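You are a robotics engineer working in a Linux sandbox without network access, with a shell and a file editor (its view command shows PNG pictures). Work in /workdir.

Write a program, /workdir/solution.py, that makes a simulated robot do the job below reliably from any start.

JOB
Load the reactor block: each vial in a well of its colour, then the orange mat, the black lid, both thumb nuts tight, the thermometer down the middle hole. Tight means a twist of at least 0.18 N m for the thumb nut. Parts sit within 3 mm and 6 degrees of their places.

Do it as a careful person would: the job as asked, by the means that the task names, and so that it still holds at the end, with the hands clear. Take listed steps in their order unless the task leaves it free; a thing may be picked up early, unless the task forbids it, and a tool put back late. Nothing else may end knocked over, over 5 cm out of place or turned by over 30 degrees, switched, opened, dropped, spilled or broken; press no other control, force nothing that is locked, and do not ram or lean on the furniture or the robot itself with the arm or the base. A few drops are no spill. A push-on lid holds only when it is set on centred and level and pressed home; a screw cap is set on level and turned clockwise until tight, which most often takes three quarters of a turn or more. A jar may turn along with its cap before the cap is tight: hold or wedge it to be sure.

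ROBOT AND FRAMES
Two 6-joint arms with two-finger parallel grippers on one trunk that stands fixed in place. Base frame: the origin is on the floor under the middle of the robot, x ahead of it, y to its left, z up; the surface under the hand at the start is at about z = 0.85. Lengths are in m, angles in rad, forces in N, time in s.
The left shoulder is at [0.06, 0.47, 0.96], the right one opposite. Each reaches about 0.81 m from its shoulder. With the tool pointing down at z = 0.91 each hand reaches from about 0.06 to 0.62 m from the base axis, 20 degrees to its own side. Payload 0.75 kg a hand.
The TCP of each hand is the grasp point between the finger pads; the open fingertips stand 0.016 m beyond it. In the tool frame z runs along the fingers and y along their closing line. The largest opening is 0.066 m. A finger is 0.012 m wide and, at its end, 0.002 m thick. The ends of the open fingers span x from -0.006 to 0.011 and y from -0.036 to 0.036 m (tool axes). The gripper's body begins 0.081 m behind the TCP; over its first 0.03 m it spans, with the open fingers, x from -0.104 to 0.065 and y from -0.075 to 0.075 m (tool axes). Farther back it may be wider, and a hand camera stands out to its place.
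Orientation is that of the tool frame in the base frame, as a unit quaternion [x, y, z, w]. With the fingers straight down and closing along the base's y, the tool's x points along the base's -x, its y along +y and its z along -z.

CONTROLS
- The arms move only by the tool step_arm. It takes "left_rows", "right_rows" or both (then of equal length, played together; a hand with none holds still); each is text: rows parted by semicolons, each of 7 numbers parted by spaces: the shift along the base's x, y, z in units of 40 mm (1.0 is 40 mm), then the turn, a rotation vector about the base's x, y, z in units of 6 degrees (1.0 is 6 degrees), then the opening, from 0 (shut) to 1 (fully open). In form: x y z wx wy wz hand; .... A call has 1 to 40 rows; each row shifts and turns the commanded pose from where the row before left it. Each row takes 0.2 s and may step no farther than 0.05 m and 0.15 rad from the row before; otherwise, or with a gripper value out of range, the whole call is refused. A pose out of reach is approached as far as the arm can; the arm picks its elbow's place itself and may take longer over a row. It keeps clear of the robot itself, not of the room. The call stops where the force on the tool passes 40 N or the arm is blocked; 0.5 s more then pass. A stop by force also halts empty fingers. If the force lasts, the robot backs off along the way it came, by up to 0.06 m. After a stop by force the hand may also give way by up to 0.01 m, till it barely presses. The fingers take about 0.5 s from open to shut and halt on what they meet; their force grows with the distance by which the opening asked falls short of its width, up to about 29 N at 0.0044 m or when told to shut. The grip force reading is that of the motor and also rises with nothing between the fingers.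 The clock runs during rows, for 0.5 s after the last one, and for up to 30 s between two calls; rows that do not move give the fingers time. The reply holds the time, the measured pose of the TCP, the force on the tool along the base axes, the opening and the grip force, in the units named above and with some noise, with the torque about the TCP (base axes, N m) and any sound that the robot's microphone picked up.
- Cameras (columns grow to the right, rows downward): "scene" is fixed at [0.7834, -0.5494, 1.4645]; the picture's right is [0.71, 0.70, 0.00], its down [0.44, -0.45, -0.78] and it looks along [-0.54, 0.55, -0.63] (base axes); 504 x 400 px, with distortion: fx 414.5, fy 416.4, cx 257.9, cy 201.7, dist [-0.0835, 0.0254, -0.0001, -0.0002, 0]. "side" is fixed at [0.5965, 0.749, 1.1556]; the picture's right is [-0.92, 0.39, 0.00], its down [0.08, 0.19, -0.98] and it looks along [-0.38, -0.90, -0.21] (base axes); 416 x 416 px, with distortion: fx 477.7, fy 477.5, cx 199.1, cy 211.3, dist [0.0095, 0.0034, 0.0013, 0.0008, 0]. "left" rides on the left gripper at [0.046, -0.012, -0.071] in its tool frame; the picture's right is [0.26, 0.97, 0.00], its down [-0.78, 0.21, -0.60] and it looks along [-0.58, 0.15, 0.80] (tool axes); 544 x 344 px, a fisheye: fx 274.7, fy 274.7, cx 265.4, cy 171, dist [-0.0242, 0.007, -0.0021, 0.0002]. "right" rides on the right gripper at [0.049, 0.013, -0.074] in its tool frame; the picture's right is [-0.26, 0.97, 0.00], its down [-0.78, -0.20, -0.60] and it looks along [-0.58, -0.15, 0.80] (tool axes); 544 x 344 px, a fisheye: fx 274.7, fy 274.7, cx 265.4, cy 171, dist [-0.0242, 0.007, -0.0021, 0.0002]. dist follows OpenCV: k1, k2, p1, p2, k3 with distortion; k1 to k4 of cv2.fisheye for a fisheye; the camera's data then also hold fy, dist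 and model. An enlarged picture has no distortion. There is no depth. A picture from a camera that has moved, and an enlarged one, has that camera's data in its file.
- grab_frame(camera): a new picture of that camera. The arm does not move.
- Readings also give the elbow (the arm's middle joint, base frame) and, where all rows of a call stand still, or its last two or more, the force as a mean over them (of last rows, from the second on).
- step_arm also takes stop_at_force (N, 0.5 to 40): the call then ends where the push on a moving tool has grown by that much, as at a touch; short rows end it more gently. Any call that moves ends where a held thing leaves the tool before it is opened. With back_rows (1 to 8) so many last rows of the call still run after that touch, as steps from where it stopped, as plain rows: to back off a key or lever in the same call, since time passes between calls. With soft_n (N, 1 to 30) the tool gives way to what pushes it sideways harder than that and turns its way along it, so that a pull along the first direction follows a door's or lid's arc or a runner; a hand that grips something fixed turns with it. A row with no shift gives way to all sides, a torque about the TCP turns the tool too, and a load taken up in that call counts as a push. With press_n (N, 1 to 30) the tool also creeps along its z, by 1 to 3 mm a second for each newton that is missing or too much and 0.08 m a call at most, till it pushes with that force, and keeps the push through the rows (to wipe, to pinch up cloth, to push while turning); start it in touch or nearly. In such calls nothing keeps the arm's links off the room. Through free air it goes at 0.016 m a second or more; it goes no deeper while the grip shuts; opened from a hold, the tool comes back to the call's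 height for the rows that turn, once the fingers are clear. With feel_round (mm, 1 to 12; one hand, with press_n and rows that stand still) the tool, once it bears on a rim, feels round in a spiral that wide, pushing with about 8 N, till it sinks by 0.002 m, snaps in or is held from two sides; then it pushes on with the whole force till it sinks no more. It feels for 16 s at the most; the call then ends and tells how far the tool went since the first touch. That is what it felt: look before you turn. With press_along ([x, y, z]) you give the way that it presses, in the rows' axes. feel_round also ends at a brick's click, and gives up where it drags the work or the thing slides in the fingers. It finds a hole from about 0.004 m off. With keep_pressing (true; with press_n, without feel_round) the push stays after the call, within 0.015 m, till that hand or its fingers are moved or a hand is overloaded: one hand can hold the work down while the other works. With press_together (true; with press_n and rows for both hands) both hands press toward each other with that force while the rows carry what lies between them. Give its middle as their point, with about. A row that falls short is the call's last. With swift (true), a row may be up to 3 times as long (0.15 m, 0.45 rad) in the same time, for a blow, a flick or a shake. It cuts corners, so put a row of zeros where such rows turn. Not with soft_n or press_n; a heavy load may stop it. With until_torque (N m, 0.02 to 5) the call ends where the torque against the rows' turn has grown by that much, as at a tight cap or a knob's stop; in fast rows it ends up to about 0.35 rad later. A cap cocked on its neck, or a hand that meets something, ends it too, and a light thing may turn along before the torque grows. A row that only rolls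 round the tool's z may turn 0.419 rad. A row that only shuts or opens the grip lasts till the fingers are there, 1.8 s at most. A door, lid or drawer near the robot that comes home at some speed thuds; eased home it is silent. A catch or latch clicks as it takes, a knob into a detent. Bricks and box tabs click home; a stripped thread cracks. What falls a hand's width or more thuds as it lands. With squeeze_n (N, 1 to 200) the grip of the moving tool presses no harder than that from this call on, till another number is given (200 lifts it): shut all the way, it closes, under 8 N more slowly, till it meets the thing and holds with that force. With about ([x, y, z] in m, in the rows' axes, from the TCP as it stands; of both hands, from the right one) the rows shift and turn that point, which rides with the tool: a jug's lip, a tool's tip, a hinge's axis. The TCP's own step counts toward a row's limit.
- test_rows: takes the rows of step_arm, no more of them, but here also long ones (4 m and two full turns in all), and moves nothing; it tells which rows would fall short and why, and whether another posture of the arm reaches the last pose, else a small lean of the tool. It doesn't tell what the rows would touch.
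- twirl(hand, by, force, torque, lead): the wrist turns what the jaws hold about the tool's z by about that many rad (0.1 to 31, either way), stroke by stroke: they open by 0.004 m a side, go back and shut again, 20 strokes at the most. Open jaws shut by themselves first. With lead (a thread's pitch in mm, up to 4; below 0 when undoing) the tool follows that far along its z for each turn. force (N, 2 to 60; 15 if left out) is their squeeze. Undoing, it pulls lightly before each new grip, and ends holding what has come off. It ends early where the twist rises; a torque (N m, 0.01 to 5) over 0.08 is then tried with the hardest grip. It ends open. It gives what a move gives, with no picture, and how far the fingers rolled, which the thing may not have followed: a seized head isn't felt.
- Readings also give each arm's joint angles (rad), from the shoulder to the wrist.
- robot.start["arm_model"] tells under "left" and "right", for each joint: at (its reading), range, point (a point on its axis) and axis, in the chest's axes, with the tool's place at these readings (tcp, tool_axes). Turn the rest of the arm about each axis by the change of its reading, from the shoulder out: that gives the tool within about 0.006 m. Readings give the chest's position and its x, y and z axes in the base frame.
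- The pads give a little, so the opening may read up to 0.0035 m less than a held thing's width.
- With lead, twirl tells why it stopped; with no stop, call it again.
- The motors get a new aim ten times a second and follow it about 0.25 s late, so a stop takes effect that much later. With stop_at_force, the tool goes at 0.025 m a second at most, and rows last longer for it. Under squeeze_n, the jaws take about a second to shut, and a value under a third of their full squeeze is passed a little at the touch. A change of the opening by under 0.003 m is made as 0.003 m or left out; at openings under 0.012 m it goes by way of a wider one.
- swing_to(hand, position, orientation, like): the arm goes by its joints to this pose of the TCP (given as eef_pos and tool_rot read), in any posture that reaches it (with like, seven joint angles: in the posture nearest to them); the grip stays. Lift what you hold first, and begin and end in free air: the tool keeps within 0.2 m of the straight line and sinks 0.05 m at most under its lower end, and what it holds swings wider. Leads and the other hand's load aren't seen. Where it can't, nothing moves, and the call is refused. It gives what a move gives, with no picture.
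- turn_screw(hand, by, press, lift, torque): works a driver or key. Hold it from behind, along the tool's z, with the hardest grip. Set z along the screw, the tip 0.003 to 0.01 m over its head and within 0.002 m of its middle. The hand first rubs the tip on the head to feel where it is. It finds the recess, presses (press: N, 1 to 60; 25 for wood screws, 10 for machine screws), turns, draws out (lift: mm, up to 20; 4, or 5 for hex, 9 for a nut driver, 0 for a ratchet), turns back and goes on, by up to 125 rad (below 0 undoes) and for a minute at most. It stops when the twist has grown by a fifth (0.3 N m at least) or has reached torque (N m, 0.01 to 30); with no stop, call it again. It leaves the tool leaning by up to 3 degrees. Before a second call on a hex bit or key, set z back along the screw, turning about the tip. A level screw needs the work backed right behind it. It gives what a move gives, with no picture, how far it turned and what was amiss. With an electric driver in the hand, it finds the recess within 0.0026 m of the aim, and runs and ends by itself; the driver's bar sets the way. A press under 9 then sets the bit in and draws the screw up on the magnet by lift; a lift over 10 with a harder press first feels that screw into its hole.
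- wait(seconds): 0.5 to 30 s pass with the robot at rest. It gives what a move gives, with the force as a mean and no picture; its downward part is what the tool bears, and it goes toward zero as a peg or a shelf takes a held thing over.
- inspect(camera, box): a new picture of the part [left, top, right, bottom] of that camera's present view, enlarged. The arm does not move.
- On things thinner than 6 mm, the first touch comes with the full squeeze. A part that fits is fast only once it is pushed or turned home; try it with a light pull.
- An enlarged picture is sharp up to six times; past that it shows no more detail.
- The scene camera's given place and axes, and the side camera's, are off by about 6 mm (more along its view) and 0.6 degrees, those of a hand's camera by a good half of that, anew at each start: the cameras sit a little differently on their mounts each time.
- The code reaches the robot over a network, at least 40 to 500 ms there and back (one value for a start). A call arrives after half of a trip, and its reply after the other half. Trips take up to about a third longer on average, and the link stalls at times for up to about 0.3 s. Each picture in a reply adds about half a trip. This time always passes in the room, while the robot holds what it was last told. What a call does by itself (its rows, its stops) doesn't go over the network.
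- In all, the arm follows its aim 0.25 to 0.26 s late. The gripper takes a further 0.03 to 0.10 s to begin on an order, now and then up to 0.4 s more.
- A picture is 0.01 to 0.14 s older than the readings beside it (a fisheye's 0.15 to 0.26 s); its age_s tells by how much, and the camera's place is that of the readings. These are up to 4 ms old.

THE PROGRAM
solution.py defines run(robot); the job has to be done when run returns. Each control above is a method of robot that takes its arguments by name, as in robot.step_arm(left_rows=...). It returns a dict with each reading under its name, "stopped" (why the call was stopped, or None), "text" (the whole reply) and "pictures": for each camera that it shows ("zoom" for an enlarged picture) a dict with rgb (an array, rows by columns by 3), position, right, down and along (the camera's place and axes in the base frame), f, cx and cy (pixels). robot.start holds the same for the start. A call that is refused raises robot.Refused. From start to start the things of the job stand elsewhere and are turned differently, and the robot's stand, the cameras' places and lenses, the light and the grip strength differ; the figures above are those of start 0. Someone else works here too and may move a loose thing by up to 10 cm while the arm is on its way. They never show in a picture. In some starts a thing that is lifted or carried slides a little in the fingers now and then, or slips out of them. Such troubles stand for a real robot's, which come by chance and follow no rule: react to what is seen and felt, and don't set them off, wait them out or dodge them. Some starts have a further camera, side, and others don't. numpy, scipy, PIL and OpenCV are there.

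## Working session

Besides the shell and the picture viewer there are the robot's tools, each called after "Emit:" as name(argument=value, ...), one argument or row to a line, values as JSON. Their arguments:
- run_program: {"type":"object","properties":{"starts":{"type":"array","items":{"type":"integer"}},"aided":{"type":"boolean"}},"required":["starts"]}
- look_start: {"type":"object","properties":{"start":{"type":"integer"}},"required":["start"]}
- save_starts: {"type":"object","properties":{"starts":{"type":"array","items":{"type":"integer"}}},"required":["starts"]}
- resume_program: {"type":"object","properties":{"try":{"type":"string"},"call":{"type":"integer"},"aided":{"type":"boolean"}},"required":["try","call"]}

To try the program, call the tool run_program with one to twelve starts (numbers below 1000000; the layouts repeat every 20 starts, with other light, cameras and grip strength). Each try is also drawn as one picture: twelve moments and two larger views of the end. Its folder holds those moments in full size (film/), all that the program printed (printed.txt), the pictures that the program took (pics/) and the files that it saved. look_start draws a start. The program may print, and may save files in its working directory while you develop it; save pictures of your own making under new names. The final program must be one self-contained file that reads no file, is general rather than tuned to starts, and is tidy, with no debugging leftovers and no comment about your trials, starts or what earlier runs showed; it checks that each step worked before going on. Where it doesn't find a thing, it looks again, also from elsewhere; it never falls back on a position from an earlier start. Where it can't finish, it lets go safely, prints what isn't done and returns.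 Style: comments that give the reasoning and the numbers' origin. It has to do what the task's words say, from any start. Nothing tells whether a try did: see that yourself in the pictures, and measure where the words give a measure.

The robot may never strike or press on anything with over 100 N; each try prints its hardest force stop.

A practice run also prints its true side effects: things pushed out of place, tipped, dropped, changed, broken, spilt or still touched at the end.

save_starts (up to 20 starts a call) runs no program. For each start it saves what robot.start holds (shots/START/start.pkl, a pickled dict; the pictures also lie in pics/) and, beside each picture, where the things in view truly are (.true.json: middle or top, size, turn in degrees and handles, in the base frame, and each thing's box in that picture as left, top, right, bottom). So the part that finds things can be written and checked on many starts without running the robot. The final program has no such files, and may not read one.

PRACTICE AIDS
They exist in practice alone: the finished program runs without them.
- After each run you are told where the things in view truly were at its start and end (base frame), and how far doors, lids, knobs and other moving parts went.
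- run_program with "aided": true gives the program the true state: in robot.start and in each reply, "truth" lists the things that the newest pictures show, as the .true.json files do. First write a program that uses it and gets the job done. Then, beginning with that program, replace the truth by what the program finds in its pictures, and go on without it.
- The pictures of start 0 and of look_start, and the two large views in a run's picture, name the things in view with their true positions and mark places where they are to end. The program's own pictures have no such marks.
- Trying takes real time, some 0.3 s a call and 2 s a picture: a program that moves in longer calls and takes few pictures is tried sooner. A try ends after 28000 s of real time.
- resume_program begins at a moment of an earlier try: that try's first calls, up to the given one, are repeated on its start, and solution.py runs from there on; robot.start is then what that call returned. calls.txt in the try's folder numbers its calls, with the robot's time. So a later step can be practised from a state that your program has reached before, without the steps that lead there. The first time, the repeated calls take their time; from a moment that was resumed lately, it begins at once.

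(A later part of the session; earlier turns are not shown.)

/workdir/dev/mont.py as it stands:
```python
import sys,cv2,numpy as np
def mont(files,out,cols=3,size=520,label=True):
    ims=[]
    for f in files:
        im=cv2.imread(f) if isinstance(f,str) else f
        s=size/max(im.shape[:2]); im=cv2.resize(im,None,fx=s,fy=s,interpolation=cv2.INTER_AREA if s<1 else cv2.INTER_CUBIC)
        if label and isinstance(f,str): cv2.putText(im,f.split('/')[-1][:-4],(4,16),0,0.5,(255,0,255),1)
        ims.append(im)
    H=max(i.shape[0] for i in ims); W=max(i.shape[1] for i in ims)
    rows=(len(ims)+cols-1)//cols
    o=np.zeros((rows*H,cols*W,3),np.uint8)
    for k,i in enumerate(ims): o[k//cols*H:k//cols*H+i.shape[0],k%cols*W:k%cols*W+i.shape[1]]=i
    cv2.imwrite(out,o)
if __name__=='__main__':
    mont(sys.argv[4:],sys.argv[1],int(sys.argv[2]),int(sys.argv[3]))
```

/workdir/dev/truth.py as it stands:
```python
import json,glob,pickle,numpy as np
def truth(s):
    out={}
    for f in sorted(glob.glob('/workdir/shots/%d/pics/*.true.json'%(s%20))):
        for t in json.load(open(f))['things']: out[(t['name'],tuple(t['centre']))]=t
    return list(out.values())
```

```bash
cd /workdir && cat src/p8*.py; cat dev/tail.py; cat dev/build.sh
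```

```text
# ---------------------------------------------------------------- the job

PITCH = 1 * MM  # of the M6 studs
TIGHT = 0.33  # N m as read: the 0.18 asked for, 0.06 of the wrist's friction, and a margin for noise


class Job(Hands):
    """Each step does whatever is still missing of it, so it can be taken up again after a mishap."""

    def __init__(self, robot):
        super().__init__([Arm(robot, "right"), Arm(robot, "left")])
        self.tours, self.calibrated = 0, False

    def survey(self):
        """Looks over the bench till all things are found; the first time, this also calibrates the arms."""
        pictures = []
        for _ in range(3):
            pictures += self.tour(self.tours)
            self.tours += 1
            if self.calibrated:
                self.find_block(pictures)
            elif calibrate(self.arms, (self.block, self.rack), pictures):
                self.calibrated = True
                self.block.read_colours(pictures)
            else:
                continue
            self.take_stock(pictures)
            if all(thing.pose is not None for thing in self.things):
                break
        if not self.calibrated:
            raise Trouble("the pictures don't agree on the block and the rack")

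    def on_block(self, x, y, height):
        return self.block.pose @ pose([x, y, height - BLOCK_TOP])

    def free(self, places, things):
        """Those places on the block that none of these things has taken."""
        return [place for place in places if all(norm((thing.pose[:3, 3] - carry(self.block.pose, place))[:2]) > 10 * MM
                                                 for thing in things if thing in self.placed)]

    def sight_block(self, arm, near=None):
        """Notes where the block is, by its rings or by the plate that covers them. Seen from the
        same pose of the arm as the load, the arm's errors drop out."""
        self.measure_load(arm)
        top, rings = self.cover(), carry(self.block.pose, self.block.marks)
        if top is self.block:
            picture = arm.look(rings if near is None else rings[np.argsort(norm(rings - near))[:6]])
        else:
            picture = arm.look(body(top))
        hiding = [arm.load, *(self.placed if top is self.block else [])]
        picture = picture.without(*(body(thing, top.pose[2, 3]) for thing in hiding))
        T, support = fit(top.outline, top.pose, [picture], [3 * MM, 3 * MM, MM, 0.3 * DEG, 0.3 * DEG, DEG], **Block.search_wide)
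        note("block", round(support, 2), change(top.pose, T))  # DEV
        if support < 0.5:
            raise Trouble("the block isn't where it was")
        self.move_block(T @ inverse(top.pose))

    def sight_mark(self, arm, goal, way, outline, mark):
        """Sights a stud or the middle hole, at `mark` in the block's axes, with the load held 3 cm beyond it."""
        over = shifted(goal, (way + 14 * MM) * Z) @ inverse(arm.held)
        level = unit(over[:3, 0] * [1, 1, 0])
        views = [shifted(over, 30 * MM * aside) for aside in (-level, np.cross(Z, level), np.cross(level, Z))]
        view = next((T for T in views if arm.room(T) > 0), over)
        move = arm.line if norm(arm.tool[:3, 3] - view[:3, 3]) < 0.05 else arm.swing
        move(view)
        self.measure_load(arm)
        expected = self.block.pose @ pose(mark)
        picture = arm.look(expected[None, :3, 3]).without(body(arm.load, goal[2, 3] + way + 50 * MM * (arm.load is self.thermometer)))
        T, support = fit(outline, expected, [picture], [3 * MM, 3 * MM, 0.5 * MM] + [0.1 * DEG] * 3, **Round.search)
        note("mark", round(support, 2), change(expected, T))  # DEV
        if support < 0.5:
            raise Trouble("the block isn't where it was")
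        self.move_block(pose(T[:3, 3] - expected[:3, 3]))

    def confirm(self, arm, thing, seat):
        """Checks that a thing that was let go sits in its place. The hole or the studs leave it
        little play sideways, so a slanting view tells its height well."""
        thing.pose = seat
        back = shifted(arm.over(arm.tool), 40 * MM * unit(arm.tool[:3, 0] * [1, 1, 0]))
        if arm.room(back) > 0:
            arm.swing(back)
        doubt = [0.7 * MM, 0.7 * MM, 4 * MM, DEG, DEG, thing.spin_doubt]
        T, support = fit(thing.seated_outline, seat, [arm.look(body(thing, BLOCK_TOP))], doubt)
        note("confirm", thing.name, round(support, 2), change(seat, T))  # DEV
        if support < 0.5 or norm(T[:3, 3] - seat[:3, 3]) > 3 * MM:
            raise Trouble(f"the {thing.name} doesn't sit in its place")
        thing.pose = T
        self.placed.append(thing)
        checkpoint(self, "p%d" % len(self.placed))  # DEV

    def wells_for(self, vial):
        wells = [mark for mark, colour in zip(self.block.marks, self.block.colours) if colour == vial.colour]
        return [self.on_block(*well[:2], WELL_FLOOR) for well in self.free(wells, self.vials)]

    def next_vial(self):
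        """From right to left, so that the arms take few turns. One that is hemmed in waits,
        and so does one that lies: the hand needs room to lean over it."""
        for vial in sorted((v for v in self.loose(self.vials) if v.pose is not None), key=lambda v: (v.pose[2, 2] < 0.5, v.pose[1, 3])):
            if min(self.costs(arm, vial, vial.pose, vial.grasps)[0].min() for arm in self.arms) < 6:
                return vial
        return min(self.loose(self.vials), key=lambda vial: vial.pose is None)

    def load_vials(self):
        while self.loose(self.vials):
            vial = self.next_vial()
            goals, way = self.wells_for(vial), BLOCK_TOP - WELL_FLOOR
            arm, index = self.fetch(vial, goals, 3)
            goal = self.turned_to_hand(arm, goals[index])
            arm.swing(shifted(goal, (way + 22 * MM) * Z) @ inverse(arm.held))
            seat = self.thread(arm, goal, way, lambda: self.sight_block(arm, goal[:3, 3]))
            self.release(arm)
            self.confirm(arm, vial, seat)

    def load_plate(self, plate):
        for nut in self.loose(self.nuts):  # one that lies on the plate has to go first
            if nut.pose is not None and plate.pose is not None and gap(carry(nut.pose, nut.middle) * [1, 1, 0], plate.prisms()) < 3 * MM:
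                rests = self.rests(nut)
                arm, index = self.fetch(nut, rests)
                self.set_down(arm, rests[index])
        arm, _ = self.fetch(plate, [self.on_block(0, 0, plate.seat)], 2)
        goal, way = self.turned_to_hand(arm, self.on_block(0, 0, plate.seat)), STUD_TOP - plate.seat

        def sight():  # the plate hides what is under it, so the block is seen from 9 cm aside
            over = shifted(goal, (SAFE_HEIGHT + 5 * MM - plate.seat) * Z) @ inverse(arm.held)
            arm.swing(max((shifted(over, side * 90 * MM * goal[:3, 1]) for side in (-1, 1)), key=arm.room))
            self.sight_block(arm)
            arm.swing(shifted(goal, (way + 16 * MM) * Z) @ inverse(arm.held))

        seat = self.thread(arm, goal, way, sight)
        self.release(arm)
        self.confirm(arm, plate, seat)

    def start_nut(self, nut):
        if nut.pose is not None:  # with the vials gone, it shows better which way up it is
            nut.pose = self.identify(nut, carry(nut.pose, nut.middle))
        studs, way = self.free(self.block.studs, self.nuts), 6 * MM
        goals = [self.on_block(*stud[:2], STUD_TOP - way) for stud in studs]
        arm, index = self.fetch(nut, goals, 3)
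        goal, tip = self.turned_to_hand(arm, goals[index]), studs[index] + (STUD_TOP - BLOCK_TOP) * Z
        seat = self.thread(arm, goal, way, lambda: self.sight_mark(arm, goal, way, stud_outline, tip))
        short = arm.sink(carry(arm.held, nut.leads), seat[2, 3] - 5 * MM)  # it slides on by 8 mm, till the thread bites
        note("deeper", round(short * 1e3, 1))  # DEV
        self.release(arm)
        nut.pose = shifted(seat, (short - 5 * MM) * Z)
        self.gauge(arm, nut)
        self.placed.append(nut)
        checkpoint(self, "p%d" % len(self.placed))  # DEV

    def gauge(self, arm, nut):
        """Notes where a nut is on its stud, and gives its height over the lid. The knurls make it seem 1 mm higher."""
        T, support = fit(nut.outline, nut.pose, [arm.look(body(nut))], [MM, MM, 2 * MM, 0.5 * DEG, 0.5 * DEG, nut.spin_doubt], **nut.search)
        note("gauge", round(support, 2), change(nut.pose, T), round(T[2, 3] * 1e3, 1), seen("thumb nut"))  # DEV
        if support < 0.45 or T[2, 3] > STUD_TOP - 2 * MM:
            raise Trouble("the thumb nut isn't on its stud")
        nut.pose = pose(T[:3, 3])
        return T[2, 3] - NUT_SEAT - MM

    def reach_for(self, nut):
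        """Brings a hand over a nut on its stud. Gives the arm and its grasps along a stroke."""
        arm, grasps = self.stroke(nut)
        note("stroke", arm.side, len(grasps), np.degrees(np.arccos(-grasps[0, 2, 2])))  # DEV
        self.use(arm)
        arm.opening = nut.opening
        arm.swing(shifted(nut.pose @ grasps[0], 25 * MM * Z))
        return arm, grasps

    def take_nut(self, arm, nut, grasps):
        """Grips a nut on its stud. Gives the joint angles along the stroke from there."""
        T = nut.pose @ grasps[0]
        off = arm.tool[:3, 3] - T[:3, 3]
        if norm(off * [1, 1, 0.5]) < 1.4 * MM:  # still in place from the stroke before
            arm.grip(0, squeeze_n=nut.squeeze)
        else:
            self.close_on(arm, nut, T, 14 * MM if off[2] > 10 * MM else 3 * MM)
        path = np.array([arm.joints_for(nut.pose @ grasp) for grasp in grasps])
        return path + arm.q - path[0]

    def run_down(self, nut):
        """Spins a nut down to within a millimetre of the lid. One that went on alone would tip the lid up."""
        arm, grasps = self.reach_for(nut)
        turned = 0
        while (steps := min(int((self.gauge(arm, nut) - 0.8 * MM) / PITCH * len(nut.spins)), len(grasps) - 1)) >= min(6, len(grasps) - 1):
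            if turned > 14 * len(nut.spins):  # twice the thread's length
                raise Trouble("the thumb nut doesn't go down its stud")
            path = self.take_nut(arm, nut, grasps)[:steps + 1]
            arm.follow(path[1:], swift=True)
            note("turned", steps, arm.read("ft_torque"), arm.read("wrist_force"), change(nut.pose @ grasps[steps], arm.tool))  # DEV
            arm.grip(nut.opening)
            arm.follow(path[::-1][1:], swift=True)
            turned += steps
        arm.line(shifted(arm.tool, 30 * MM * Z), 10 * MM)

    def wring(self, nut):
        """Turns a nut on, by half a turn at most. Gives how far it went till it was tight, or else infinity."""
        arm, grasps = self.reach_for(nut)
        self.gauge(arm, nut)
        path = self.take_nut(arm, nut, grasps)
        start, angle = arm.tool, np.inf
        arm.follow(path[1:min(13, len(path) - 1)], until_torque=0.2)
        note("wring", arm.reply["stopped"], change(start, arm.tool), arm.read("ft_torque"))  # DEV
        onward = nut.pose @ turns(Z, -2.5 * DEG) @ inverse(nut.pose)
        for _ in range(16 if arm.reply["stopped"] else 0):  # the twist grows by about 0.25 N m a radian
            if norm(path - arm.q).argmin() == len(path) - 1:
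                break
            arm.send([arm.aim + arm.joints_for(onward @ arm.tool) - arm.joints_for(arm.tool)] * 2)
            twist = -arm.read("ft_torque") @ arm.read_pose()[:3, 2]
            note("  push", round(twist, 2), change(start, arm.tool))  # DEV
            if twist > TIGHT:
                angle = norm(turn_between(start, arm.tool))
                break
        arm.grip(nut.opening)
        arm.line(shifted(arm.tool, 30 * MM * Z), 10 * MM)
        return angle

    def load_nuts(self):
        for nut in sorted(self.nuts, key=lambda nut: nut not in self.placed):
            if nut not in self.placed:
                self.start_nut(nut)
            self.run_down(nut)

    def tighten_nuts(self):
        """Tightens the nuts by turns, so that the lid bears evenly, till one has stayed tight while the other was tightened."""
        checkpoint(self, "down")  # DEV
        nuts = [nut for nut in self.placed if nut in self.nuts][::-1]
        before = np.inf
        for nut in nuts * 12:
            angle = self.wring(nut)
            if np.isfinite(before) and angle < 0.5:
                return
            before = angle
        raise Trouble("the thumb nuts don't get tight")

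    def load_thermometer(self):
        checkpoint(self, "tight")  # DEV
        thing, way = self.thermometer, 55 * MM
        goal = self.on_block(0, 0, NUT_SEAT - way)
        arm, _ = self.fetch(thing, [goal], 2)
        thing.drawn = True
        goal = self.turned_to_hand(arm, goal)
        seat = self.thread(arm, goal, way, lambda: self.sight_mark(arm, goal, way, hole_outline, (NUT_SEAT - BLOCK_TOP) * Z))
        self.release(arm)
        thing.drawn = False
        self.confirm(arm, thing, seat)

    def free_hands(self, keep=None):
        """After a mishap: lifts the hands clear and sets down what they still hold."""
        for arm in self.arms:
            arm.send([arm.aim])
            if arm.load and not arm.grips(arm.load):
                arm.load = None
            if not arm.load:
                arm.grip(min(max(arm.opening, arm.read("gripper_width") + 10 * MM), FULL_OPENING))
            arm.line(arm.over(arm.tool), 10 * MM)
            if arm.load and arm.load is not keep:
                self.put_aside(arm)

    def persist(self, step, tries):
        """Does a step. After each mishap it frees the hands, looks over the bench anew and takes the step up again."""
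        for left in range(tries, -1, -1):
            try:
                if left < tries:
                    self.free_hands(keep=self.thermometer)  # it stands nowhere but in a hole
                    self.survey()
                return step()
            except Trouble as trouble:
                note("TROUBLE", trouble)  # DEV
                if not left:
                    raise
                print(f"Looking again: {trouble}.")


def run(robot):
    job = Job(robot)
    steps = [("finding the parts", job.survey, 1),
             ("the vials", job.load_vials, 10),
             ("the mat", lambda: job.load_plate(job.mat), 4),
             ("the lid", lambda: job.load_plate(job.lid), 4),
             ("putting on the thumb nuts", job.load_nuts, 6),
             ("tightening them", job.tighten_nuts, 3),
             ("the thermometer", job.load_thermometer, 4)]
    try:
        while steps:
            job.persist(*steps[0][1:])
            steps.pop(0)
        print("The reactor block is loaded.")
    except Trouble as trouble:
        print(f"Gave up: {trouble}. Not done: {', '.join(name for name, _, _ in steps)}.")
    try:
        job.free_hands()
        job.use(None)
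    except Trouble as trouble:
        print(f"The hands may not be clear: {trouble}.")


# ======== dev harness (not part of the final program) ========
import pickle as _pickle, time as _time, traceback as _tb, sys as _sys, types as _types, io as _io
_SPY=[None]
def note(*a):
    s=_SPY[0]
    with open('notes.txt','a') as f: print('%d %d'%(s.base+len(s.log)-1,s.now),*a,file=f)
def change(A,B):
    return ' '.join('%.1f'%v for v in (B[:3,3]-A[:3,3])*1e3)+' / '+' '.join('%.1f'%v for v in turn_between(A,B)/DEG)
def seen(name):
    return [(*t['centre'],round(t['yaw']),t.get('tilt')) for t in (_SPY[0].log[-1][2].get('truth') or []) if t['name']==name]
class Spy:
    def __init__(s, robot):
        s._r = robot; s.Refused = robot.Refused; s.start = robot.start; s.log = [('start', {}, s._strip(robot.start))]; s.base=0; s.now=0
    def _strip(s, r):
        r = dict(r); r['pictures'] = {k: {a: b for a, b in p.items() if a != 'rgb'} for k, p in r.get('pictures', {}).items()}; return r
    def __getattr__(s, name):
        f = getattr(s._r, name)
        def call(**k):
            t = _time.time(); r = f(**k); e = s._strip(r); e['real'] = _time.time() - t; s.log.append((name, k, e)); s.now=r.get('time',s.now); return r
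        return call
    def save(s): _pickle.dump(s.log, open('log.pkl', 'wb'))
def state_of(job):
    for a in job.arms:
        if not hasattr(a,'shot0'): a.shot0=_SPY[0].log[0][2]['pictures'][a.side]
    arms=[{k:(job.things.index(v) if k=='load' and v else v) for k,v in vars(a).items() if k not in('robot','first_picture')} for a in job.arms]
    for a in arms: a['reply']=_SPY[0]._strip(a['reply'])
    return dict(arms=arms,poses=[t.pose for t in job.things],block=job.block.pose,colours=job.block.colours,rack=job.rack.pose,supports=job.bars,
        placed=[job.things.index(t) for t in job.placed],tours=job.tours,tight=[job.things.index(t) for t in getattr(job,'tight',[])],working=job.arms.index(job.working),call=_SPY[0].base+len(_SPY[0].log)-1,extra=getattr(job,'extra',None))
def checkpoint(job,name):
    st=state_of(job); _pickle.dump(st,open('cp_%s.pkl'%name,'wb')); note('CHECKPOINT',name)
def reply_key(r): return np.r_[r['left_eef_pos'],r['right_eef_pos']] if 'left_eef_pos' in r else np.tile(list(r['pictures'].values())[0]['position'],2)
def restore(robot,st=None):
    if st is None: st=min(STATES,key=lambda s:np.abs(s['key']-reply_key(robot.start)).sum())
    arms=[Arm.__new__(Arm) for _ in range(2)]; job=Job.__new__(Job); Bench.__init__(job,arms); job.calibrated=True; job.tours=st.get('tours',1); job.tight=[job.things[k] for k in st.get('tight',[])]
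    for a,d in zip(arms,st['arms']):
        vars(a).update(d); a.robot=robot
        if 'first_shot' in d: a.shot0=d['first_shot']
        a.first_picture=Picture.__new__(Picture); sh=a.shot0
        vars(a.first_picture).update(f=sh['f'],middle=np.array([sh['cx'],sh['cy']]),lens=sh['dist'],open=np.ones((344,544)))
        if 'bench_colour' not in d: a.bench_colour=np.float32([1.07,1.03,.9])
        if a.load is not None: a.load=job.things[a.load]
    for t,T in zip(job.things,st['poses']): t.pose=T
    job.block.pose,job.block.colours,job.rack.pose,job.bars=st['block'],st['colours'],st['rack'],st['supports']
    job.placed=[job.things[k] for k in sorted(st['placed'])]; job.working=arms[st['working']]; job.extra=st['extra']
    if _SPY[0]: _SPY[0].base=st['call']; open('base.txt','w').write(str(st['call']))
    return job
_run = run
def run(robot):
    spy = _SPY[0] = Spy(robot)
    try: _run(spy)
    except Exception: note(_tb.format_exc()); print(_tb.format_exc()[-300:])
    finally: spy.save()
#!/bin/sh
# usage: build.sh [extra dev files]; "final" = no harness
cd /workdir
if [ "$1" = final ]; then cat src/p*.py | grep -v '# DEV$' > solution.py; else cat src/p*.py "$@" dev/tail.py > solution.py; fi
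python3 -c "import ast;ast.parse(open('/workdir/solution.py').read())"
```

```bash
cd /workdir; cat dev/lib.py; cat dev/dry.py
```

```text
import sys,os,pickle,glob,types,time
sys.path[:0]=['/workdir','/workdir/dev']
import numpy as np,cv2
from mont import mont
from truth import truth
np.set_printoptions(precision=2,suppress=True,linewidth=200)
def load(extra=()):
    S=types.ModuleType('solution'); sys.modules['solution']=S
    for f in sorted(glob.glob('/workdir/src/p*.py'))+list(extra): exec(compile(open(f).read(),f,'exec'),S.__dict__)
    S.note=lambda *a:print(*a); S.change=lambda A,B:" ".join("%.1f"%v for v in (B[:3,3]-A[:3,3])*1e3)+" / "+" ".join("%.1f"%v for v in S.turn_between(A,B)/S.DEG)
    return S
def log(run):
    d='/workdir/runs/'+run; L=pickle.load(open(d+'/log.pkl','rb'))
    F=sorted((f for f in glob.glob(d+'/pics/*.png') if '/000_' not in f),key=lambda f:int(os.path.basename(f).split('_')[0]))
    F=iter(F[max(0,len(F)-sum(len(r['pictures']) for n,k,r in L[1:])):])
    last={}
    for n,k,r in L:
        last.update({a:b for a,b in r.items() if a.startswith(('left_','right_'))}); r.update(last)
    for i,(n,k,r) in enumerate(L):
        for c,p in r['pictures'].items():
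            f='%s/pics/000_%s.png'%(d,c) if i==0 else next(F,'')
            p['file']=f
            if os.path.exists(f): p['rgb']=cv2.imread(f)[...,::-1].copy()
    return L
def pictures(S,run):
    L=log(run); rob=types.SimpleNamespace(start=L[0][2]); arms={h:S.Arm(rob,h) for h in('left','right')}; out=[]
    for i,(n,k,r) in enumerate(L):
        if 'left_eef_pos' in r:
            for a in arms.values(): a.reply=r
        for c,p in r['pictures'].items():
            h=k.get('camera',c)
            if h in arms: P=S.Picture(arms[h],p); P.i=i; out.append(P)
    return arms,out
def bgr(P): return np.ascontiguousarray(np.clip(P if isinstance(P,np.ndarray) else P.rgb,0,255).astype(np.uint8)[...,::-1])
def dots(im,uv,col=(255,0,255),s=1,r=1):
    for u in np.reshape(uv,(-1,2)):
        if np.all(np.abs(u)<5000): cv2.circle(im,tuple(int(v) for v in np.round(((u+.5)*s-.5)*8)),int(r*8),col,-1,cv2.LINE_AA,3)
    return im
def calibrated(S,run):
    arms,P=pictures(S,run); C=pickle.load(open('/workdir/runs/%s/cal.pkl'%run,'rb'))
    arms['right'].errors,arms['left'].errors=C['err']; P=[p for p in P if p.i>0]
    for p in P: p.locate()
    return arms,P,C
def to_cal(S,C):
    T={t['name']:np.array(t['centre']) for t in C['truth']}
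    return S.level_pose(np.array([T['reactor block'],T['thermometer']-[.084,.063,0]]),np.array([C['G'][0][:2,3],C['G'][1][:2,3]]),0)
def commands(S,L,h):
    """per step_arm call of arm h: (index, commanded joint path, read joints, reply)"""
    a=S.Arm(types.SimpleNamespace(start=L[0][2]),h); T=S.tool_pose(L[0][2][h+'_eef_pos'],0); out=[]
    for i,(n,k,r) in enumerate(L):
        if h+'_rows' in k:
            path=[]
            for row in k[h+'_rows'].split(';'):
                v=np.array(row.split(),float); p=T[:3,3]+v[:3]*.04; T=S.pose(turn=v[3:6]*6*S.DEG)@T; T[:3,3]=p; path.append(a.solve(T))
            a.reply=r; out.append((i,np.array(path),a.solve(a.read_pose()),r))
    return out
def restored(S,run,cp):
    """pictures of a run with the calibration of its checkpoint"""
    st=pickle.load(open('/workdir/runs/%s/cp_%s.pkl'%(run,cp),'rb')); arms,P=pictures(S,run)
    arms['right'].errors,arms['left'].errors=[a['errors'] for a in st['arms']]; P=[p for p in P if p.i>0]
    for p in P: p.locate()
    return st,{p.i:p for p in P}
def drawn(S,p,*items):
    im=bgr(p)
    for (outline,T),col in zip(items,[(255,0,255),(0,255,0),(255,255,0),(0,255,255)]):
        for c,f in outline(S.carry(S.inverse(T),p.eye)):
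            if len(c): dots(im,p.project(S.carry(T,c[:,:3])),col,1,1.2)
    return im

def resumed(S,run,base,cp):
    """pictures {call: Picture} of a run (resumed from run `base`), with the calibration of checkpoint cp of `run`"""
    st=pickle.load(open('/workdir/runs/%s/cp_%s.pkl'%(run,cp),'rb')); L=log(run); L0=log(base) if base!=run else L
    off=int(open('/workdir/runs/%s/base.txt'%run).read()) if os.path.exists('/workdir/runs/%s/base.txt'%run) else 0
    arms={h:S.Arm(types.SimpleNamespace(start=L0[0][2]),h) for h in('right','left')}; P={}
    for a,d in zip(arms.values(),st['arms']): a.errors=d['errors']
    class Lazy(dict):
        def __missing__(s,c):
            n,k,r=L[c-off]; a=arms[k['camera']]; a.reply=r; return S.Picture(a,list(r['pictures'].values())[0])
    return st,Lazy(),[i+off for i,(n,k,r) in enumerate(L) if i and r['pictures']]

def survey(S,run):
    """a Job with the cached calibration of a run, and its survey pictures"""
    arms,P=pictures(S,run); W=[p for p in P if p.lens is not None and p.i>0][:20]; C=pickle.load(open('/workdir/dev/cache/%s.pkl'%run,'rb'))
    arms['right'].errors,arms['left'].errors=C['err']
    for p in W: p.locate()
    job=S.Job.__new__(S.Job); S.Bench.__init__(job,[arms['right'],arms['left']]); job.block.pose,job.rack.pose=C['G']; job.block.colours=C['colours']
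    return job,W
def true_poses(S,job,start):
    TT=truth(start); D={t['name']:np.array(t['centre']) for t in TT}; out=[]
    W=S.level_pose(np.array([D['reactor block'],D['thermometer']-[.084,.063,0]]),np.array([job.block.pose[:2,3],job.rack.pose[:2,3]]),0)
    for t in TT: out.append(({'seal mat':'orange mat','reactor lid':'black lid'}.get(t['name'],t['name']),S.carry(W,np.array(t['centre'])),t['yaw']+np.degrees(np.arctan2(W[1,0],W[0,0])),t.get('tilt',0),t['size']))
    return out
def fits(run): return pickle.load(open('/workdir/dev/cache2/%s.pkl'%run,'rb'))
def pic(S,r):
    import zlib
    p=S.Picture.__new__(S.Picture); p.rgb=cv2.GaussianBlur(cv2.imread(r['file'])[...,::-1]/r['bench'],(0,0),.6); p.lens=None
    for k in('f','middle','camera','tool','opening','q'): setattr(p,k,r[k])
    p.eye=p.camera[:3,3]; p.open=np.unpackbits(np.frombuffer(zlib.decompress(r['open']),np.uint8))[:np.prod(r['shape'])].reshape(r['shape']).astype(np.float32)
    return p
def bench_of(S,r):
    b=S.Job.__new__(S.Job); S.Bench.__init__(b,[]); b.block.pose,b.rack.pose,b.block.colours=r['block'],r['rack'],r['colours']
    for t,T in zip(b.things,r['poses']): t.pose=T
    b.placed=[b.things[k] for k in r['placed']]; b.thermometer.drawn=r['drawn']; return b
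def outline_of(S,r):
    b=bench_of(S,r)
    if r['thing'] is None: return b.block.outline if r['name']=='block' else getattr(S,r['name'])
    t=b.things[r['thing']]; return t.seated_outline if r['who']=='confirm' else t.outline
def show(S,r,T=None,size=None):
    p=pic(S,r); o=outline_of(S,r); im=drawn(S,p,(o,r['guess']),(o,r['T'] if T is None else T))
    e=cv2.Canny(np.uint8(p.open*255),50,100)>0; im[e]=(0,255,255)
    cv2.putText(im,'%s %d %s %s %.2f'%(r['file'].split('/')[-3][-3:],r['call'],r['who'],r['name'],r['support']),(4,20),0,.7,(0,0,255),2)
    return im if size is None else cv2.resize(im,(size,size),interpolation=cv2.INTER_AREA)
def sheet(ims,cols=4,size=480,out='/workdir/v/a.png'):
    ims=[cv2.resize(i,(size,int(size*i.shape[0]/i.shape[1])),interpolation=cv2.INTER_AREA) for i in ims]; h=max(i.shape[0] for i in ims)
    ims=[np.pad(i,((0,h-i.shape[0]),(0,0),(0,0))) for i in ims]; ims+=[0*ims[0]]*(-len(ims)%cols)
    cv2.imwrite(out,np.vstack([np.hstack(ims[k:k+cols]) for k in range(0,len(ims),cols)]))
"""dry run of the whole control flow on true layouts, with perfect sight; flags collisions"""
from lib import *
import traceback
S=load(); LOG=[]; S.note=lambda *a:LOG.append(' '.join(map(str,a))); S.checkpoint=lambda *a:None; S.seen=lambda n:''
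from scipy.spatial.transform import Rotation as Rot
class Rob:
    class Refused(Exception): pass
    def __init__(s,n):
        s.start=pickle.load(open('/workdir/shots/%d/start.pkl'%n,'rb')); s.r=dict(s.start); s.t=0; s.hits={}; s.wrung=0
        for h in('left','right'): s.r[h+'_tool_rot']=[0,1,0,0]
    def step_arm(s,**k):
        s.r=dict(s.r,stopped=None)
        for a in s.job.arms:
            h=a.side
            if h+'_rows' not in k: continue
            p=np.array(s.r[h+'_eef_pos']);R=Rot.from_quat(s.r[h+'_tool_rot']); rows=k[h+'_rows'].split(';'); assert len(rows)<=40; m=3 if k.get('swift') else 1
            if 'until_torque' in k:
                s.wrung+=1
                if s.wrung>2: rows=rows[:2]; s.r['stopped']='torque'
            for row in rows:
                v=np.array(row.split(),float); assert np.linalg.norm(v[:3])*.04<=.05*m and np.linalg.norm(v[3:6])*np.radians(6)<=.15*m and 0<=v[6]<=1,(v,)
                p=p+v[:3]*.04;R=Rot.from_rotvec(v[3:6]*np.radians(6))*R; s.t+=.2
                T=S.pose(p,R.as_rotvec()); q=a.solve(T)
                if not(np.all(q>S.JOINT_LOW-.1) and np.all(q<S.JOINT_HIGH+.1)): s.hit('joint',q.round(2))
                if s.job.block.pose is not None and s.job.calibrated:
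                    near=a.load or min(s.job.things,key=lambda t:S.norm(S.body(t).mean(0)-p) if t.pose is not None else 9)
                    w=near.width if v[6]==0 else v[6]*.066
                    H=S.carry(T,S.hand_points(w)); ob=s.job.obstacles(*(x for x in(a.load,near if v[6]==0 or w<near.width+.012 else None) if x))
                    g=S.gap(H[H[:,2]<.97],ob).min() if (H[:,2]<.97).any() else 1
                    if g<-.001: s.hit('hand',round(g*1e3),p.round(3))
                    CL=[S.prism(s.job.rack.pose@S.pose([x,y,0]),hl,hw,top,r) for x,y,hl,hw,top,r in((.222,-.34,0,0,.945,.037),(.245,-.24,0,0,.92,.028),(.225,-.02,.035,.11,.92,0),(.222,.03,0,.04,.97,.018),(.22,.17,.045,.045,1.12,0))]
                    if (g:=S.gap(H,CL).min())<.003: s.hit('clutter',round(g*1e3),p.round(3))
            s.t+=.8; s.r[h+'_eef_pos']=p; s.r[h+'_tool_rot']=R.as_quat(); s.r[h+'_gripper_width']=w-.0015 if s.job.calibrated and v[6]==0 else v[6]*.066
            s.r[h+'_ft_torque']=[0,0,.4]
        return s.r
    def hit(s,*a):
        k=(a[0],([l for l in LOG if l.startswith(('route','stroke','close'))] or [''])[-1][:28])
        if k not in s.hits or a[0]!='joint' and a[1]<s.hits[k][0]: s.hits[k]=a[1:]+(traceback.extract_stack()[-7].name,traceback.extract_stack()[-6].name,traceback.extract_stack()[-5].name)
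def dry(n):
    LOG.clear(); rob=Rob(n); TT=truth(n); D={t['name']:t for t in TT}
    class Pic:
        def __init__(s,arm): s.tool=arm.tool; s.eye=(arm.tool@arm.camera_in_tool())[:3,3]; s.arm=arm; rob.t+=2
        without=lambda s,*a:s; hides=lambda s,*a:False
    S.Arm.look=lambda a,points=None:Pic(a); S.Arm.dead_band=lambda a,q:np.zeros(6)
    S.fit=lambda o,g,*a,**k:(g,.9)
    def survey(job):
        job.block.pose=S.pose([*D['reactor block']['centre'][:2],S.BLOCK_TOP],(D['reactor block']['yaw']%180)*S.DEG*S.Z); job.rack.pose=S.pose([*(np.array(D['thermometer']['centre'][:2])-[.084,.063]),S.RACK_TOP])
        job.block.colours=list(np.random.default_rng(n).permutation(S.COLOURS*2))
        if job.calibrated: raise SystemError('recovery: '+[l for l in LOG if 'TROUBLE' in l][-1])
        free=list(job.things)
        for t in TT:
            nm={'seal mat':'orange mat','reactor lid':'black lid'}.get(t['name'],t['name']); c=np.array(t['centre']); yaw=t['yaw']*S.DEG
            for th in free:
                if th.name==nm:
                    h=t['size'][2]; T=S.pose(c,yaw*S.Z)
                    if t['tilt']>5: T=S.axis_pose(c,[0,0,-1] if t['tilt']>170 else [0,1,0] if 'nut' in nm else [0.25,1,0])
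                    th.pose=T@S.pose([0,0,-h/2]); th.pose[2,3]+=.0005*(round(h*1000)%2); free.remove(th); break
        for p in(job.mat,job.lid): job.bars+=[S.prism(p.pose@S.pose(x*S.X),.006,.04,.86) for x in(-.055,.055)]
        job.calibrated=True; job.tour(0)
    S.Job.survey=survey
    def identify(job,t,m): job.close_ups(t,m); return t.pose
    S.Job.identify=identify
    def gauge(job,arm,nut):
        k=[l for l in LOG if l.startswith(('turned','gauge'))]
        if k and k[-1].startswith('turned'): nut.pose=S.shifted(nut.pose,-int(k[-1].split()[1])/24*.001*S.Z)
        elif nut not in job.placed: nut.pose=S.pose([*nut.pose[:2,3],.9255])
        S.note('gauge'); rob.t+=2; return nut.pose[2,3]-S.NUT_SEAT-.001
    S.Job.gauge=gauge
    init=S.Job.__init__
    def __init__(job,r): init(job,r); rob.job=job
    S.Job.__init__=__init__; S.print=lambda *a:LOG.append('PRINT '+a[0])
    try: S.run(rob)
    except Exception as e: LOG.append('EXC '+traceback.format_exc()[-400:] if not isinstance(e,SystemError) else 'EXC '+str(e))
    S.Job.__init__=init
    R=[l for l in LOG if l.startswith('route')]
    print(n,'t',round(rob.t),'grips',len(R),'max lean',max(max(eval(l.split('lean')[1])) for l in R),'strokes',sum(l.startswith('turned') for l in LOG),{l for l in LOG if l.startswith('stroke')},LOG[-1] if 'loaded' not in LOG[-1] else '',rob.hits or '')
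    if len(sys.argv)==2: print('\n'.join(l for l in LOG if l.startswith(('route','TROUBLE','PRINT'))))
if __name__=="__main__":
    for n in sys.argv[1:]: dry(int(n))
```

```bash
cd /workdir && cat dev/k1.py dev/k3.py dev/replay.py dev/k5.py; ls dev dev/cache2; cp -r src src_023
```

```text
from lib import *
S=load(); run=sys.argv[1]; calls=[int(c) for c in sys.argv[2:]]
R=fits(run); ims=[]
for c in calls:
    rs=[r for r in R if r['call']==c]
    if not rs: print('none',c); continue
    r=max(rs,key=lambda r:r['support']); ims.append(show(S,r))
    print(c,r['who'],r['name'],(r['T'][:3,3]*1e3).round(1),'axis',r['T'][:3,2].round(3),[(t['name'],t['centre'],t.get('tilt')) for t in r['truth'] or [] if t['name'] in(r['name'],'reactor block')])
sheet(ims,3 if len(ims)<=6 else 4,544 if len(ims)<=6 else 450)
from lib import *
S=load(); ims=[]; C={}
for a in sys.argv[1:]:
    run,c=a.split(':'); run=run if '_' in run else '023_start'+run
    R=C.setdefault(run,None) or fits(run); C[run]=R
    r=max((r for r in R if r['call']==int(c)),key=lambda r:r['support']); ims.append(show(S,r))
n=len(ims); sheet(ims,2 if n<=4 else 3 if n<=6 else 4,800 if n<=4 else 544 if n<=6 else 450)
"""replays a run's own solution.py on its logged replies; records the single-picture fits and the job's state"""
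from lib import *
import inspect,zlib
class End(BaseException): pass
def replay(run):
    d='/workdir/runs/'+run; L=log(run); src=open(d+'/solution.py').read().split('# ======== dev harness')[0]
    S=types.ModuleType('solution'); exec(compile(src,'sol','exec'),S.__dict__)
    S.note=S.checkpoint=S.seen=S.change=S.print=lambda *a:None
    class Rob:
        class Refused(Exception): pass
        start=L[0][2]; i=0
        def __getattr__(s,name):
            def call(**k):
                s.i+=1
                if s.i>=len(L): raise End
                if L[s.i][0]!=name: print('DIVERGED',s.i); raise End
                return L[s.i][2]
            return call
    rob=Rob(); out=[]; fit=S.fit; J=[]
    pi=S.Picture.__init__
    def pinit(p,arm,shot): pi(p,arm,shot); p.call=rob.i; p.file=shot.get('file')
    S.Picture.__init__=pinit
    ji=S.Job.__init__
    def jinit(j,r): ji(j,r); J.append(j)
    S.Job.__init__=jinit
    def spy(outline,guess,pictures,spread,*a,**k):
        r=fit(outline,guess,pictures,spread,*a,**k); f=sys._getframe(1); who=f.f_code.co_name
        if who in('check','measure_load','sight_block','sight_mark','confirm','gauge'):
            p=pictures[0]; job=J[0]; th=getattr(outline,'__self__',None)
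            out.append(dict(who=who,call=p.call,file=p.file,thing=job.things.index(th) if th in job.things else None,name=getattr(th,'name','block' if th else outline.__name__),guess=guess,T=r[0],support=r[1],spread=spread,k=k,
              side=p.arm.side,q=p.q,tool=p.tool,camera=p.camera,f=p.f,middle=p.middle,opening=p.opening,open=zlib.compress(np.packbits(p.open>.5).tobytes()),shape=p.open.shape,bench=p.arm.bench_colour,held=p.arm.held,load=job.things.index(p.arm.load) if p.arm.load else None,
              block=job.block.pose,rack=job.rack.pose,colours=job.block.colours,poses=[t.pose for t in job.things],placed=[job.things.index(t) for t in job.placed],truth=L[p.call][2].get('truth'),drawn=job.thermometer.drawn))
        return r
    S.fit=spy
    try: S.run(rob)
    except End: pass
    pickle.dump(out,open('/workdir/dev/cache2/%s.pkl'%run,'wb')); print(run,len(out),rob.i,len(L))
if __name__=='__main__':
    for run in sys.argv[1:]: replay(run)
from lib import *
S=load(); R=[r for f in sorted(glob.glob('dev/cache2/023*')) for r in pickle.load(open(f,'rb'))]
G=[r for r in R if r['who']=='gauge']; G.sort(key=lambda r:r['support'])
M=[r for r in R if r['name']=='stud_outline']; M.sort(key=lambda r:r['support'])
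print([round(r['support'],2) for r in M[:10]])
sheet([show(S,r) for r in G[2:11]+M[:3]],4,450)
dev:
a1.py
a2.py
a3.py
a4.py
a5.py
a6.py
a7.py
a8.py
a9.py
b1.py
b2.py
b3.py
b4.py
b5.py
b6.py
b7.py
b8.py
base.py
build.sh
c1.py
c2.py
c3.py
c4.py
c5.py
c6.py
c7.py
c8.py
c9.py
cache
cache2
cal1.pkl
cal9.pkl
d1.py
d2.py
d3.py
d4.py
d5.py
d6.py
dry.py
e1.py
e2.py
e3.py
e4.py
e5.py
e6.py
e7.py
e8.py
e9.py
f1.py
f2.py
f3.py
f4.py
f5.py
f6.py
f7.py
fake.py
g1.py
g2.py
g3.py
g4.py
h0.py
h1.py
h2.py
h3.py
h4.py
h4p.sh
h5.py
h6.py
h7.py
h8.py
i1.py
i2.py
i3.py
i4.py
j1.py
j2.py
k1.py
k2.py
k3.py
k4.py
k5.py
k6.py
k7.py
lib.py
mkres.py
mont.py
montage.py
plot.py
replay.py
tail.py
tm.py
truth.py
vis0.py

dev/cache2:
023_start301.pkl
023_start302.pkl
023_start304.pkl
023_start305.pkl
023_start307.pkl
023_start309.pkl
023_start312.pkl
023_start313.pkl
023_start316.pkl
023_start317.pkl
023_start318.pkl
023_start319.pkl
```

```bash
cd /workdir && for s in 304 305 307 309 312 316 302 301; do echo "== $s"; awk '/CHECKPOINT tight/{f=1} f' runs/023_start$s/notes.txt | grep -v "  aim\|fits\|plate \|find block" | cut -c1-120 | head -16; done
```

```text
== 304
1021 2003 CHECKPOINT tight
1021 2003 route thermometer right to goal cost 20.5 5.8 10.6 lean [51, 50]
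1026 2016 check thermometer 0.98 -0.7 0.6 3.0 / 1.3 0.3 0.0
1030 2024 grip thermometer 0.0255 27.9 0.1 0.7 -1.7 / 0.3 -0.0 0.1
1034 2029 load thermometer 0.87 -0.7 -0.8 1.2 / 0.5 0.2 0.5 pad [ 0.   0.5 60.6]
1040 2046 load thermometer 0.8 -0.5 0.6 0.3 / -0.3 -0.1 -0.3 pad [-0.1  0.4 61.2]
1042 2047 mark 0.0 0.0 0.0 0.0 / 0.0 0.0 0.0
1042 2047 TROUBLE the block isn't where it was
1084 2112 CHECKPOINT tight
1091 2128 load thermometer 0.73 0.2 0.3 -0.2 / -0.2 0.1 -0.2 pad [-0.1  0.6 60.9]
1093 2130 mark 0.0 0.0 0.0 0.0 / 0.0 0.0 0.0
1093 2130 TROUBLE the block isn't where it was
1137 2195 CHECKPOINT tight
1143 2210 load thermometer 0.89 0.1 -0.4 -0.5 / 0.2 0.0 0.2 pad [ 0.2  0.8 60.5]
1147 2213 mark 0.0 0.0 0.0 0.0 / 0.0 0.0 0.0
1147 2213 TROUBLE the block isn't where it was
== 305
1124 1905 CHECKPOINT tight
1124 1905 route thermometer right to goal cost 19.6 6.2 9.4 lean [51, 50]
1129 1917 check thermometer 0.91 -0.8 0.9 3.1 / 1.2 -0.1 0.0
1133 1924   nudge 5.8 4.4
1134 1926   nudge 4.4 -4.6
1135 1927 grip thermometer 0.0255 33.0 -0.3 2.0 -4.4 / 0.2 0.2 0.5
1138 1930 load thermometer 0.91 -0.4 -1.7 1.6 / 0.3 0.4 0.3 pad [ 0.2  0.9 57.9]
1138 1930 TROUBLE the thermometer can't be set there with this grip
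1176 1982 CHECKPOINT tight
1177 1988 TROUBLE the thermometer can't be set there with this grip
1218 2037 CHECKPOINT tight
1219 2043 TROUBLE the thermometer can't be set there with this grip
1259 2092 CHECKPOINT tight
1260 2098 TROUBLE the thermometer can't be set there with this grip
1300 2146 CHECKPOINT tight
1301 2151 TROUBLE the thermometer can't be set there with this grip
== 307
1565 2959 CHECKPOINT tight
1565 2959 route thermometer left to goal cost 20.0 4.0 12.0 lean [50, 49]
1570 2976 check thermometer 0.78 -2.1 -1.6 2.7 / -1.6 0.7 -0.0
1575 2986 grip thermometer 0.0255 34.0 -0.4 0.7 -4.7 / 0.1 -0.4 -0.2
1579 2991 load thermometer 1.0 0.1 1.3 1.3 / -0.5 0.6 -0.6 pad [-0.1  1.4 57.2]
1579 2991 TROUBLE the thermometer can't be set there with this grip
1623 3059 CHECKPOINT tight
1624 3065 TROUBLE the thermometer can't be set there with this grip
1665 3125 CHECKPOINT tight
1666 3131 TROUBLE the thermometer can't be set there with this grip
1707 3192 CHECKPOINT tight
1708 3198 TROUBLE the thermometer can't be set there with this grip
1748 3257 CHECKPOINT tight
1749 3263 TROUBLE the thermometer can't be set there with this grip
1760 3287   nudge 3.6 3.6
1761 3288 set down 3.6 1.4 -1.6 1.5 / 0.0 -0.4 -0.3
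== 309
1085 2173 CHECKPOINT tight
1085 2173 route thermometer right to goal cost 19.8 6.5 9.2 lean [51, 50]
1090 2186 check thermometer 0.9 -0.3 1.4 2.2 / 1.5 0.3 0.0
1094 2195 grip thermometer 0.0252 33.3 -0.5 0.5 -1.7 / -0.3 0.5 0.2
1098 2199 load thermometer 0.91 -0.4 -1.5 1.5 / 0.7 0.8 0.8 pad [-0.2  0.2 60.4]
1105 2219 load thermometer 0.93 -0.8 -0.4 0.5 / 0.1 -0.3 0.1 pad [-0.1  0.  61.4]
1108 2222 mark 0.0 0.0 0.0 0.0 / 0.0 0.0 0.0
1108 2222 TROUBLE the block isn't where it was
1159 2297 CHECKPOINT tight
1166 2313 load thermometer 0.93 0.5 0.2 -0.5 / -0.1 0.2 -0.1 pad [-0.1  0.3 60.7]
1168 2315 mark 0.0 0.0 0.0 0.0 / 0.0 0.0 0.0
1168 2315 TROUBLE the block isn't where it was
1209 2379 CHECKPOINT tight
1216 2395 load thermometer 0.91 -0.3 0.1 -0.1 / -0.0 -0.1 -0.1 pad [ 0.   0.4 60.8]
1219 2398 mark 0.0 0.0 0.0 0.0 / 0.0 0.0 0.0
1219 2398 TROUBLE the block isn't where it was
== 312
1222 2200 CHECKPOINT tight
1222 2200 route thermometer right to goal cost 21.7 6.2 11.5 lean [51, 50]
1230 2209 check thermometer 0.88 -0.2 0.8 3.0 / 1.4 -0.1 0.0
1235 2219 grip thermometer 0.0254 32.1 0.4 0.8 2.2 / -0.0 -1.1 -0.2
1238 2222 load thermometer 0.81 -1.0 -0.4 2.5 / 0.1 0.7 0.2 pad [ 0.3  0.4 65.7]
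1243 2231 load thermometer 0.85 -0.4 0.2 -0.5 / -0.1 -0.4 -0.1 pad [ 0.3  0.6 65.7]
1245 2232 mark 0.0 0.0 0.0 0.0 / 0.0 0.0 0.0
1245 2232 TROUBLE the block isn't where it was
1288 2298 CHECKPOINT tight
1294 2317 load thermometer 0.81 -0.8 0.9 -1.6 / -0.4 -1.4 -0.6 pad [ 0.4  0.8 65.3]
1296 2318 mark 0.0 0.0 0.0 0.0 / 0.0 0.0 0.0
1296 2318 TROUBLE the block isn't where it was
1339 2383 CHECKPOINT tight
1344 2400 load thermometer 0.78 1.5 -0.6 2.6 / 0.3 2.4 0.2 pad [ 0.4  0.6 65.8] 0.51 0.78 0.47 0.64
1346 2401 mark 0.0 0.0 0.0 0.0 / 0.0 0.0 0.0
1346 2401 TROUBLE the block isn't where it was
== 316
1211 2059 CHECKPOINT tight
1211 2059 route thermometer right to goal cost 18.5 5.8 8.7 lean [51, 50]
1217 2073 check thermometer 0.93 -0.3 0.8 3.3 / 1.5 -0.2 0.0
1221 2080   nudge 3.2 -2.2
1222 2081 grip thermometer 0.0255 33.2 -0.0 0.7 -2.3 / 0.6 1.1 -0.2
1226 2085 load thermometer 0.87 -0.4 -1.3 2.3 / 0.7 1.0 0.8 pad [-0.2  0.2 60.5]
1232 2102 load thermometer 0.83 -1.5 0.7 -1.4 / -0.4 -1.8 -0.4 pad [-0.3  0.5 60.7]
1235 2103 mark 0.0 0.0 0.0 0.0 / 0.0 0.0 0.0
1235 2103 TROUBLE the block isn't where it was
1280 2160 CHECKPOINT tight
1289 2177 load thermometer 0.82 -0.7 -1.3 1.3 / 0.8 0.2 0.9 pad [-0.4  0.1 62.1]
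1291 2178 mark 0.0 0.0 0.0 0.0 / 0.0 0.0 0.0
1291 2178 TROUBLE the block isn't where it was
1336 2235 CHECKPOINT tight
1341 2251 load thermometer 0.79 -0.6 0.1 3.5 / -0.2 1.6 -0.2 pad [-0.6 -0.5 64.8]
1344 2252 mark 0.0 0.0 0.0 0.0 / 0.0 0.0 0.0
== 302
1108 1962 CHECKPOINT tight
1108 1962 route thermometer left to goal cost 50.0 2.6 43.5 lean [40, 40]
1114 1978 check thermometer 0.86 -1.7 -1.1 3.2 / -1.1 0.6 -0.0
1118 1986 grip thermometer 0.0254 32.8 0.3 0.2 -0.5 / -0.2 -0.2 0.5
1121 1990 load thermometer 0.84 0.0 0.2 1.4 / -0.4 0.6 -0.4 pad [-0.   0.3 61.6]
1127 2010 load thermometer 0.82 -0.1 0.3 0.2 / -0.2 0.0 -0.2 pad [-0.   0.4 61.8]
1129 2011 mark 0.0 0.0 0.0 0.0 / 0.0 0.0 0.0
1129 2011 TROUBLE the block isn't where it was
1168 2076 CHECKPOINT tight
1174 2091 load thermometer 0.89 0.2 -0.0 0.1 / 0.0 0.2 0.0 pad [ 0.   0.3 61.8]
1177 2093 mark 0.0 0.0 0.0 0.0 / 0.0 0.0 0.0
1177 2093 TROUBLE the block isn't where it was
1219 2156 CHECKPOINT tight
1226 2171 load thermometer 1.0 2.6 0.2 2.9 / -0.1 3.0 -0.1 pad [-0.1  0.9 62.5]
1229 2173 mark 0.0 0.0 0.0 0.0 / 0.0 0.0 0.0
1229 2173 TROUBLE the block isn't where it was
== 301
1248 2139 CHECKPOINT tight
1248 2139 route thermometer left to goal cost 9.9 1.5 4.3 lean [30, 30]
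1252 2148 check thermometer 0.92 0.5 -1.7 0.9 / -0.8 -0.5 -0.0
1258 2159 grip thermometer 0.0256 21.3 0.9 -1.3 -0.9 / -0.4 -0.4 0.1
1262 2163 load thermometer 0.82 -1.1 0.5 1.0 / 0.4 -0.4 -0.2 pad [-0.2 -0.6 60.4]
1268 2171 load thermometer 0.84 0.0 -0.6 0.2 / 0.5 0.1 -0.3 pad [-0.4 -0.4 60.6]
1270 2172 mark 0.0 0.0 0.0 0.0 / 0.0 0.0 0.0
1270 2172 TROUBLE the block isn't where it was
1309 2229 CHECKPOINT tight
1314 2243 load thermometer 0.73 1.1 0.1 -1.0 / -0.1 1.0 0.1 pad [-0.2 -0.8 60.3]
1317 2245 mark 0.0 0.0 0.0 0.0 / 0.0 0.0 0.0
1317 2245 TROUBLE the block isn't where it was
1356 2302 CHECKPOINT tight
1362 2316 load thermometer 0.84 0.5 0.1 -0.6 / -0.1 0.4 0.1 pad [-0.1 -1.1 60.1]
1370 2322 mark 0.0 0.0 0.0 0.0 / 0.0 0.0 0.0
1370 2322 TROUBLE the block isn't where it was
```

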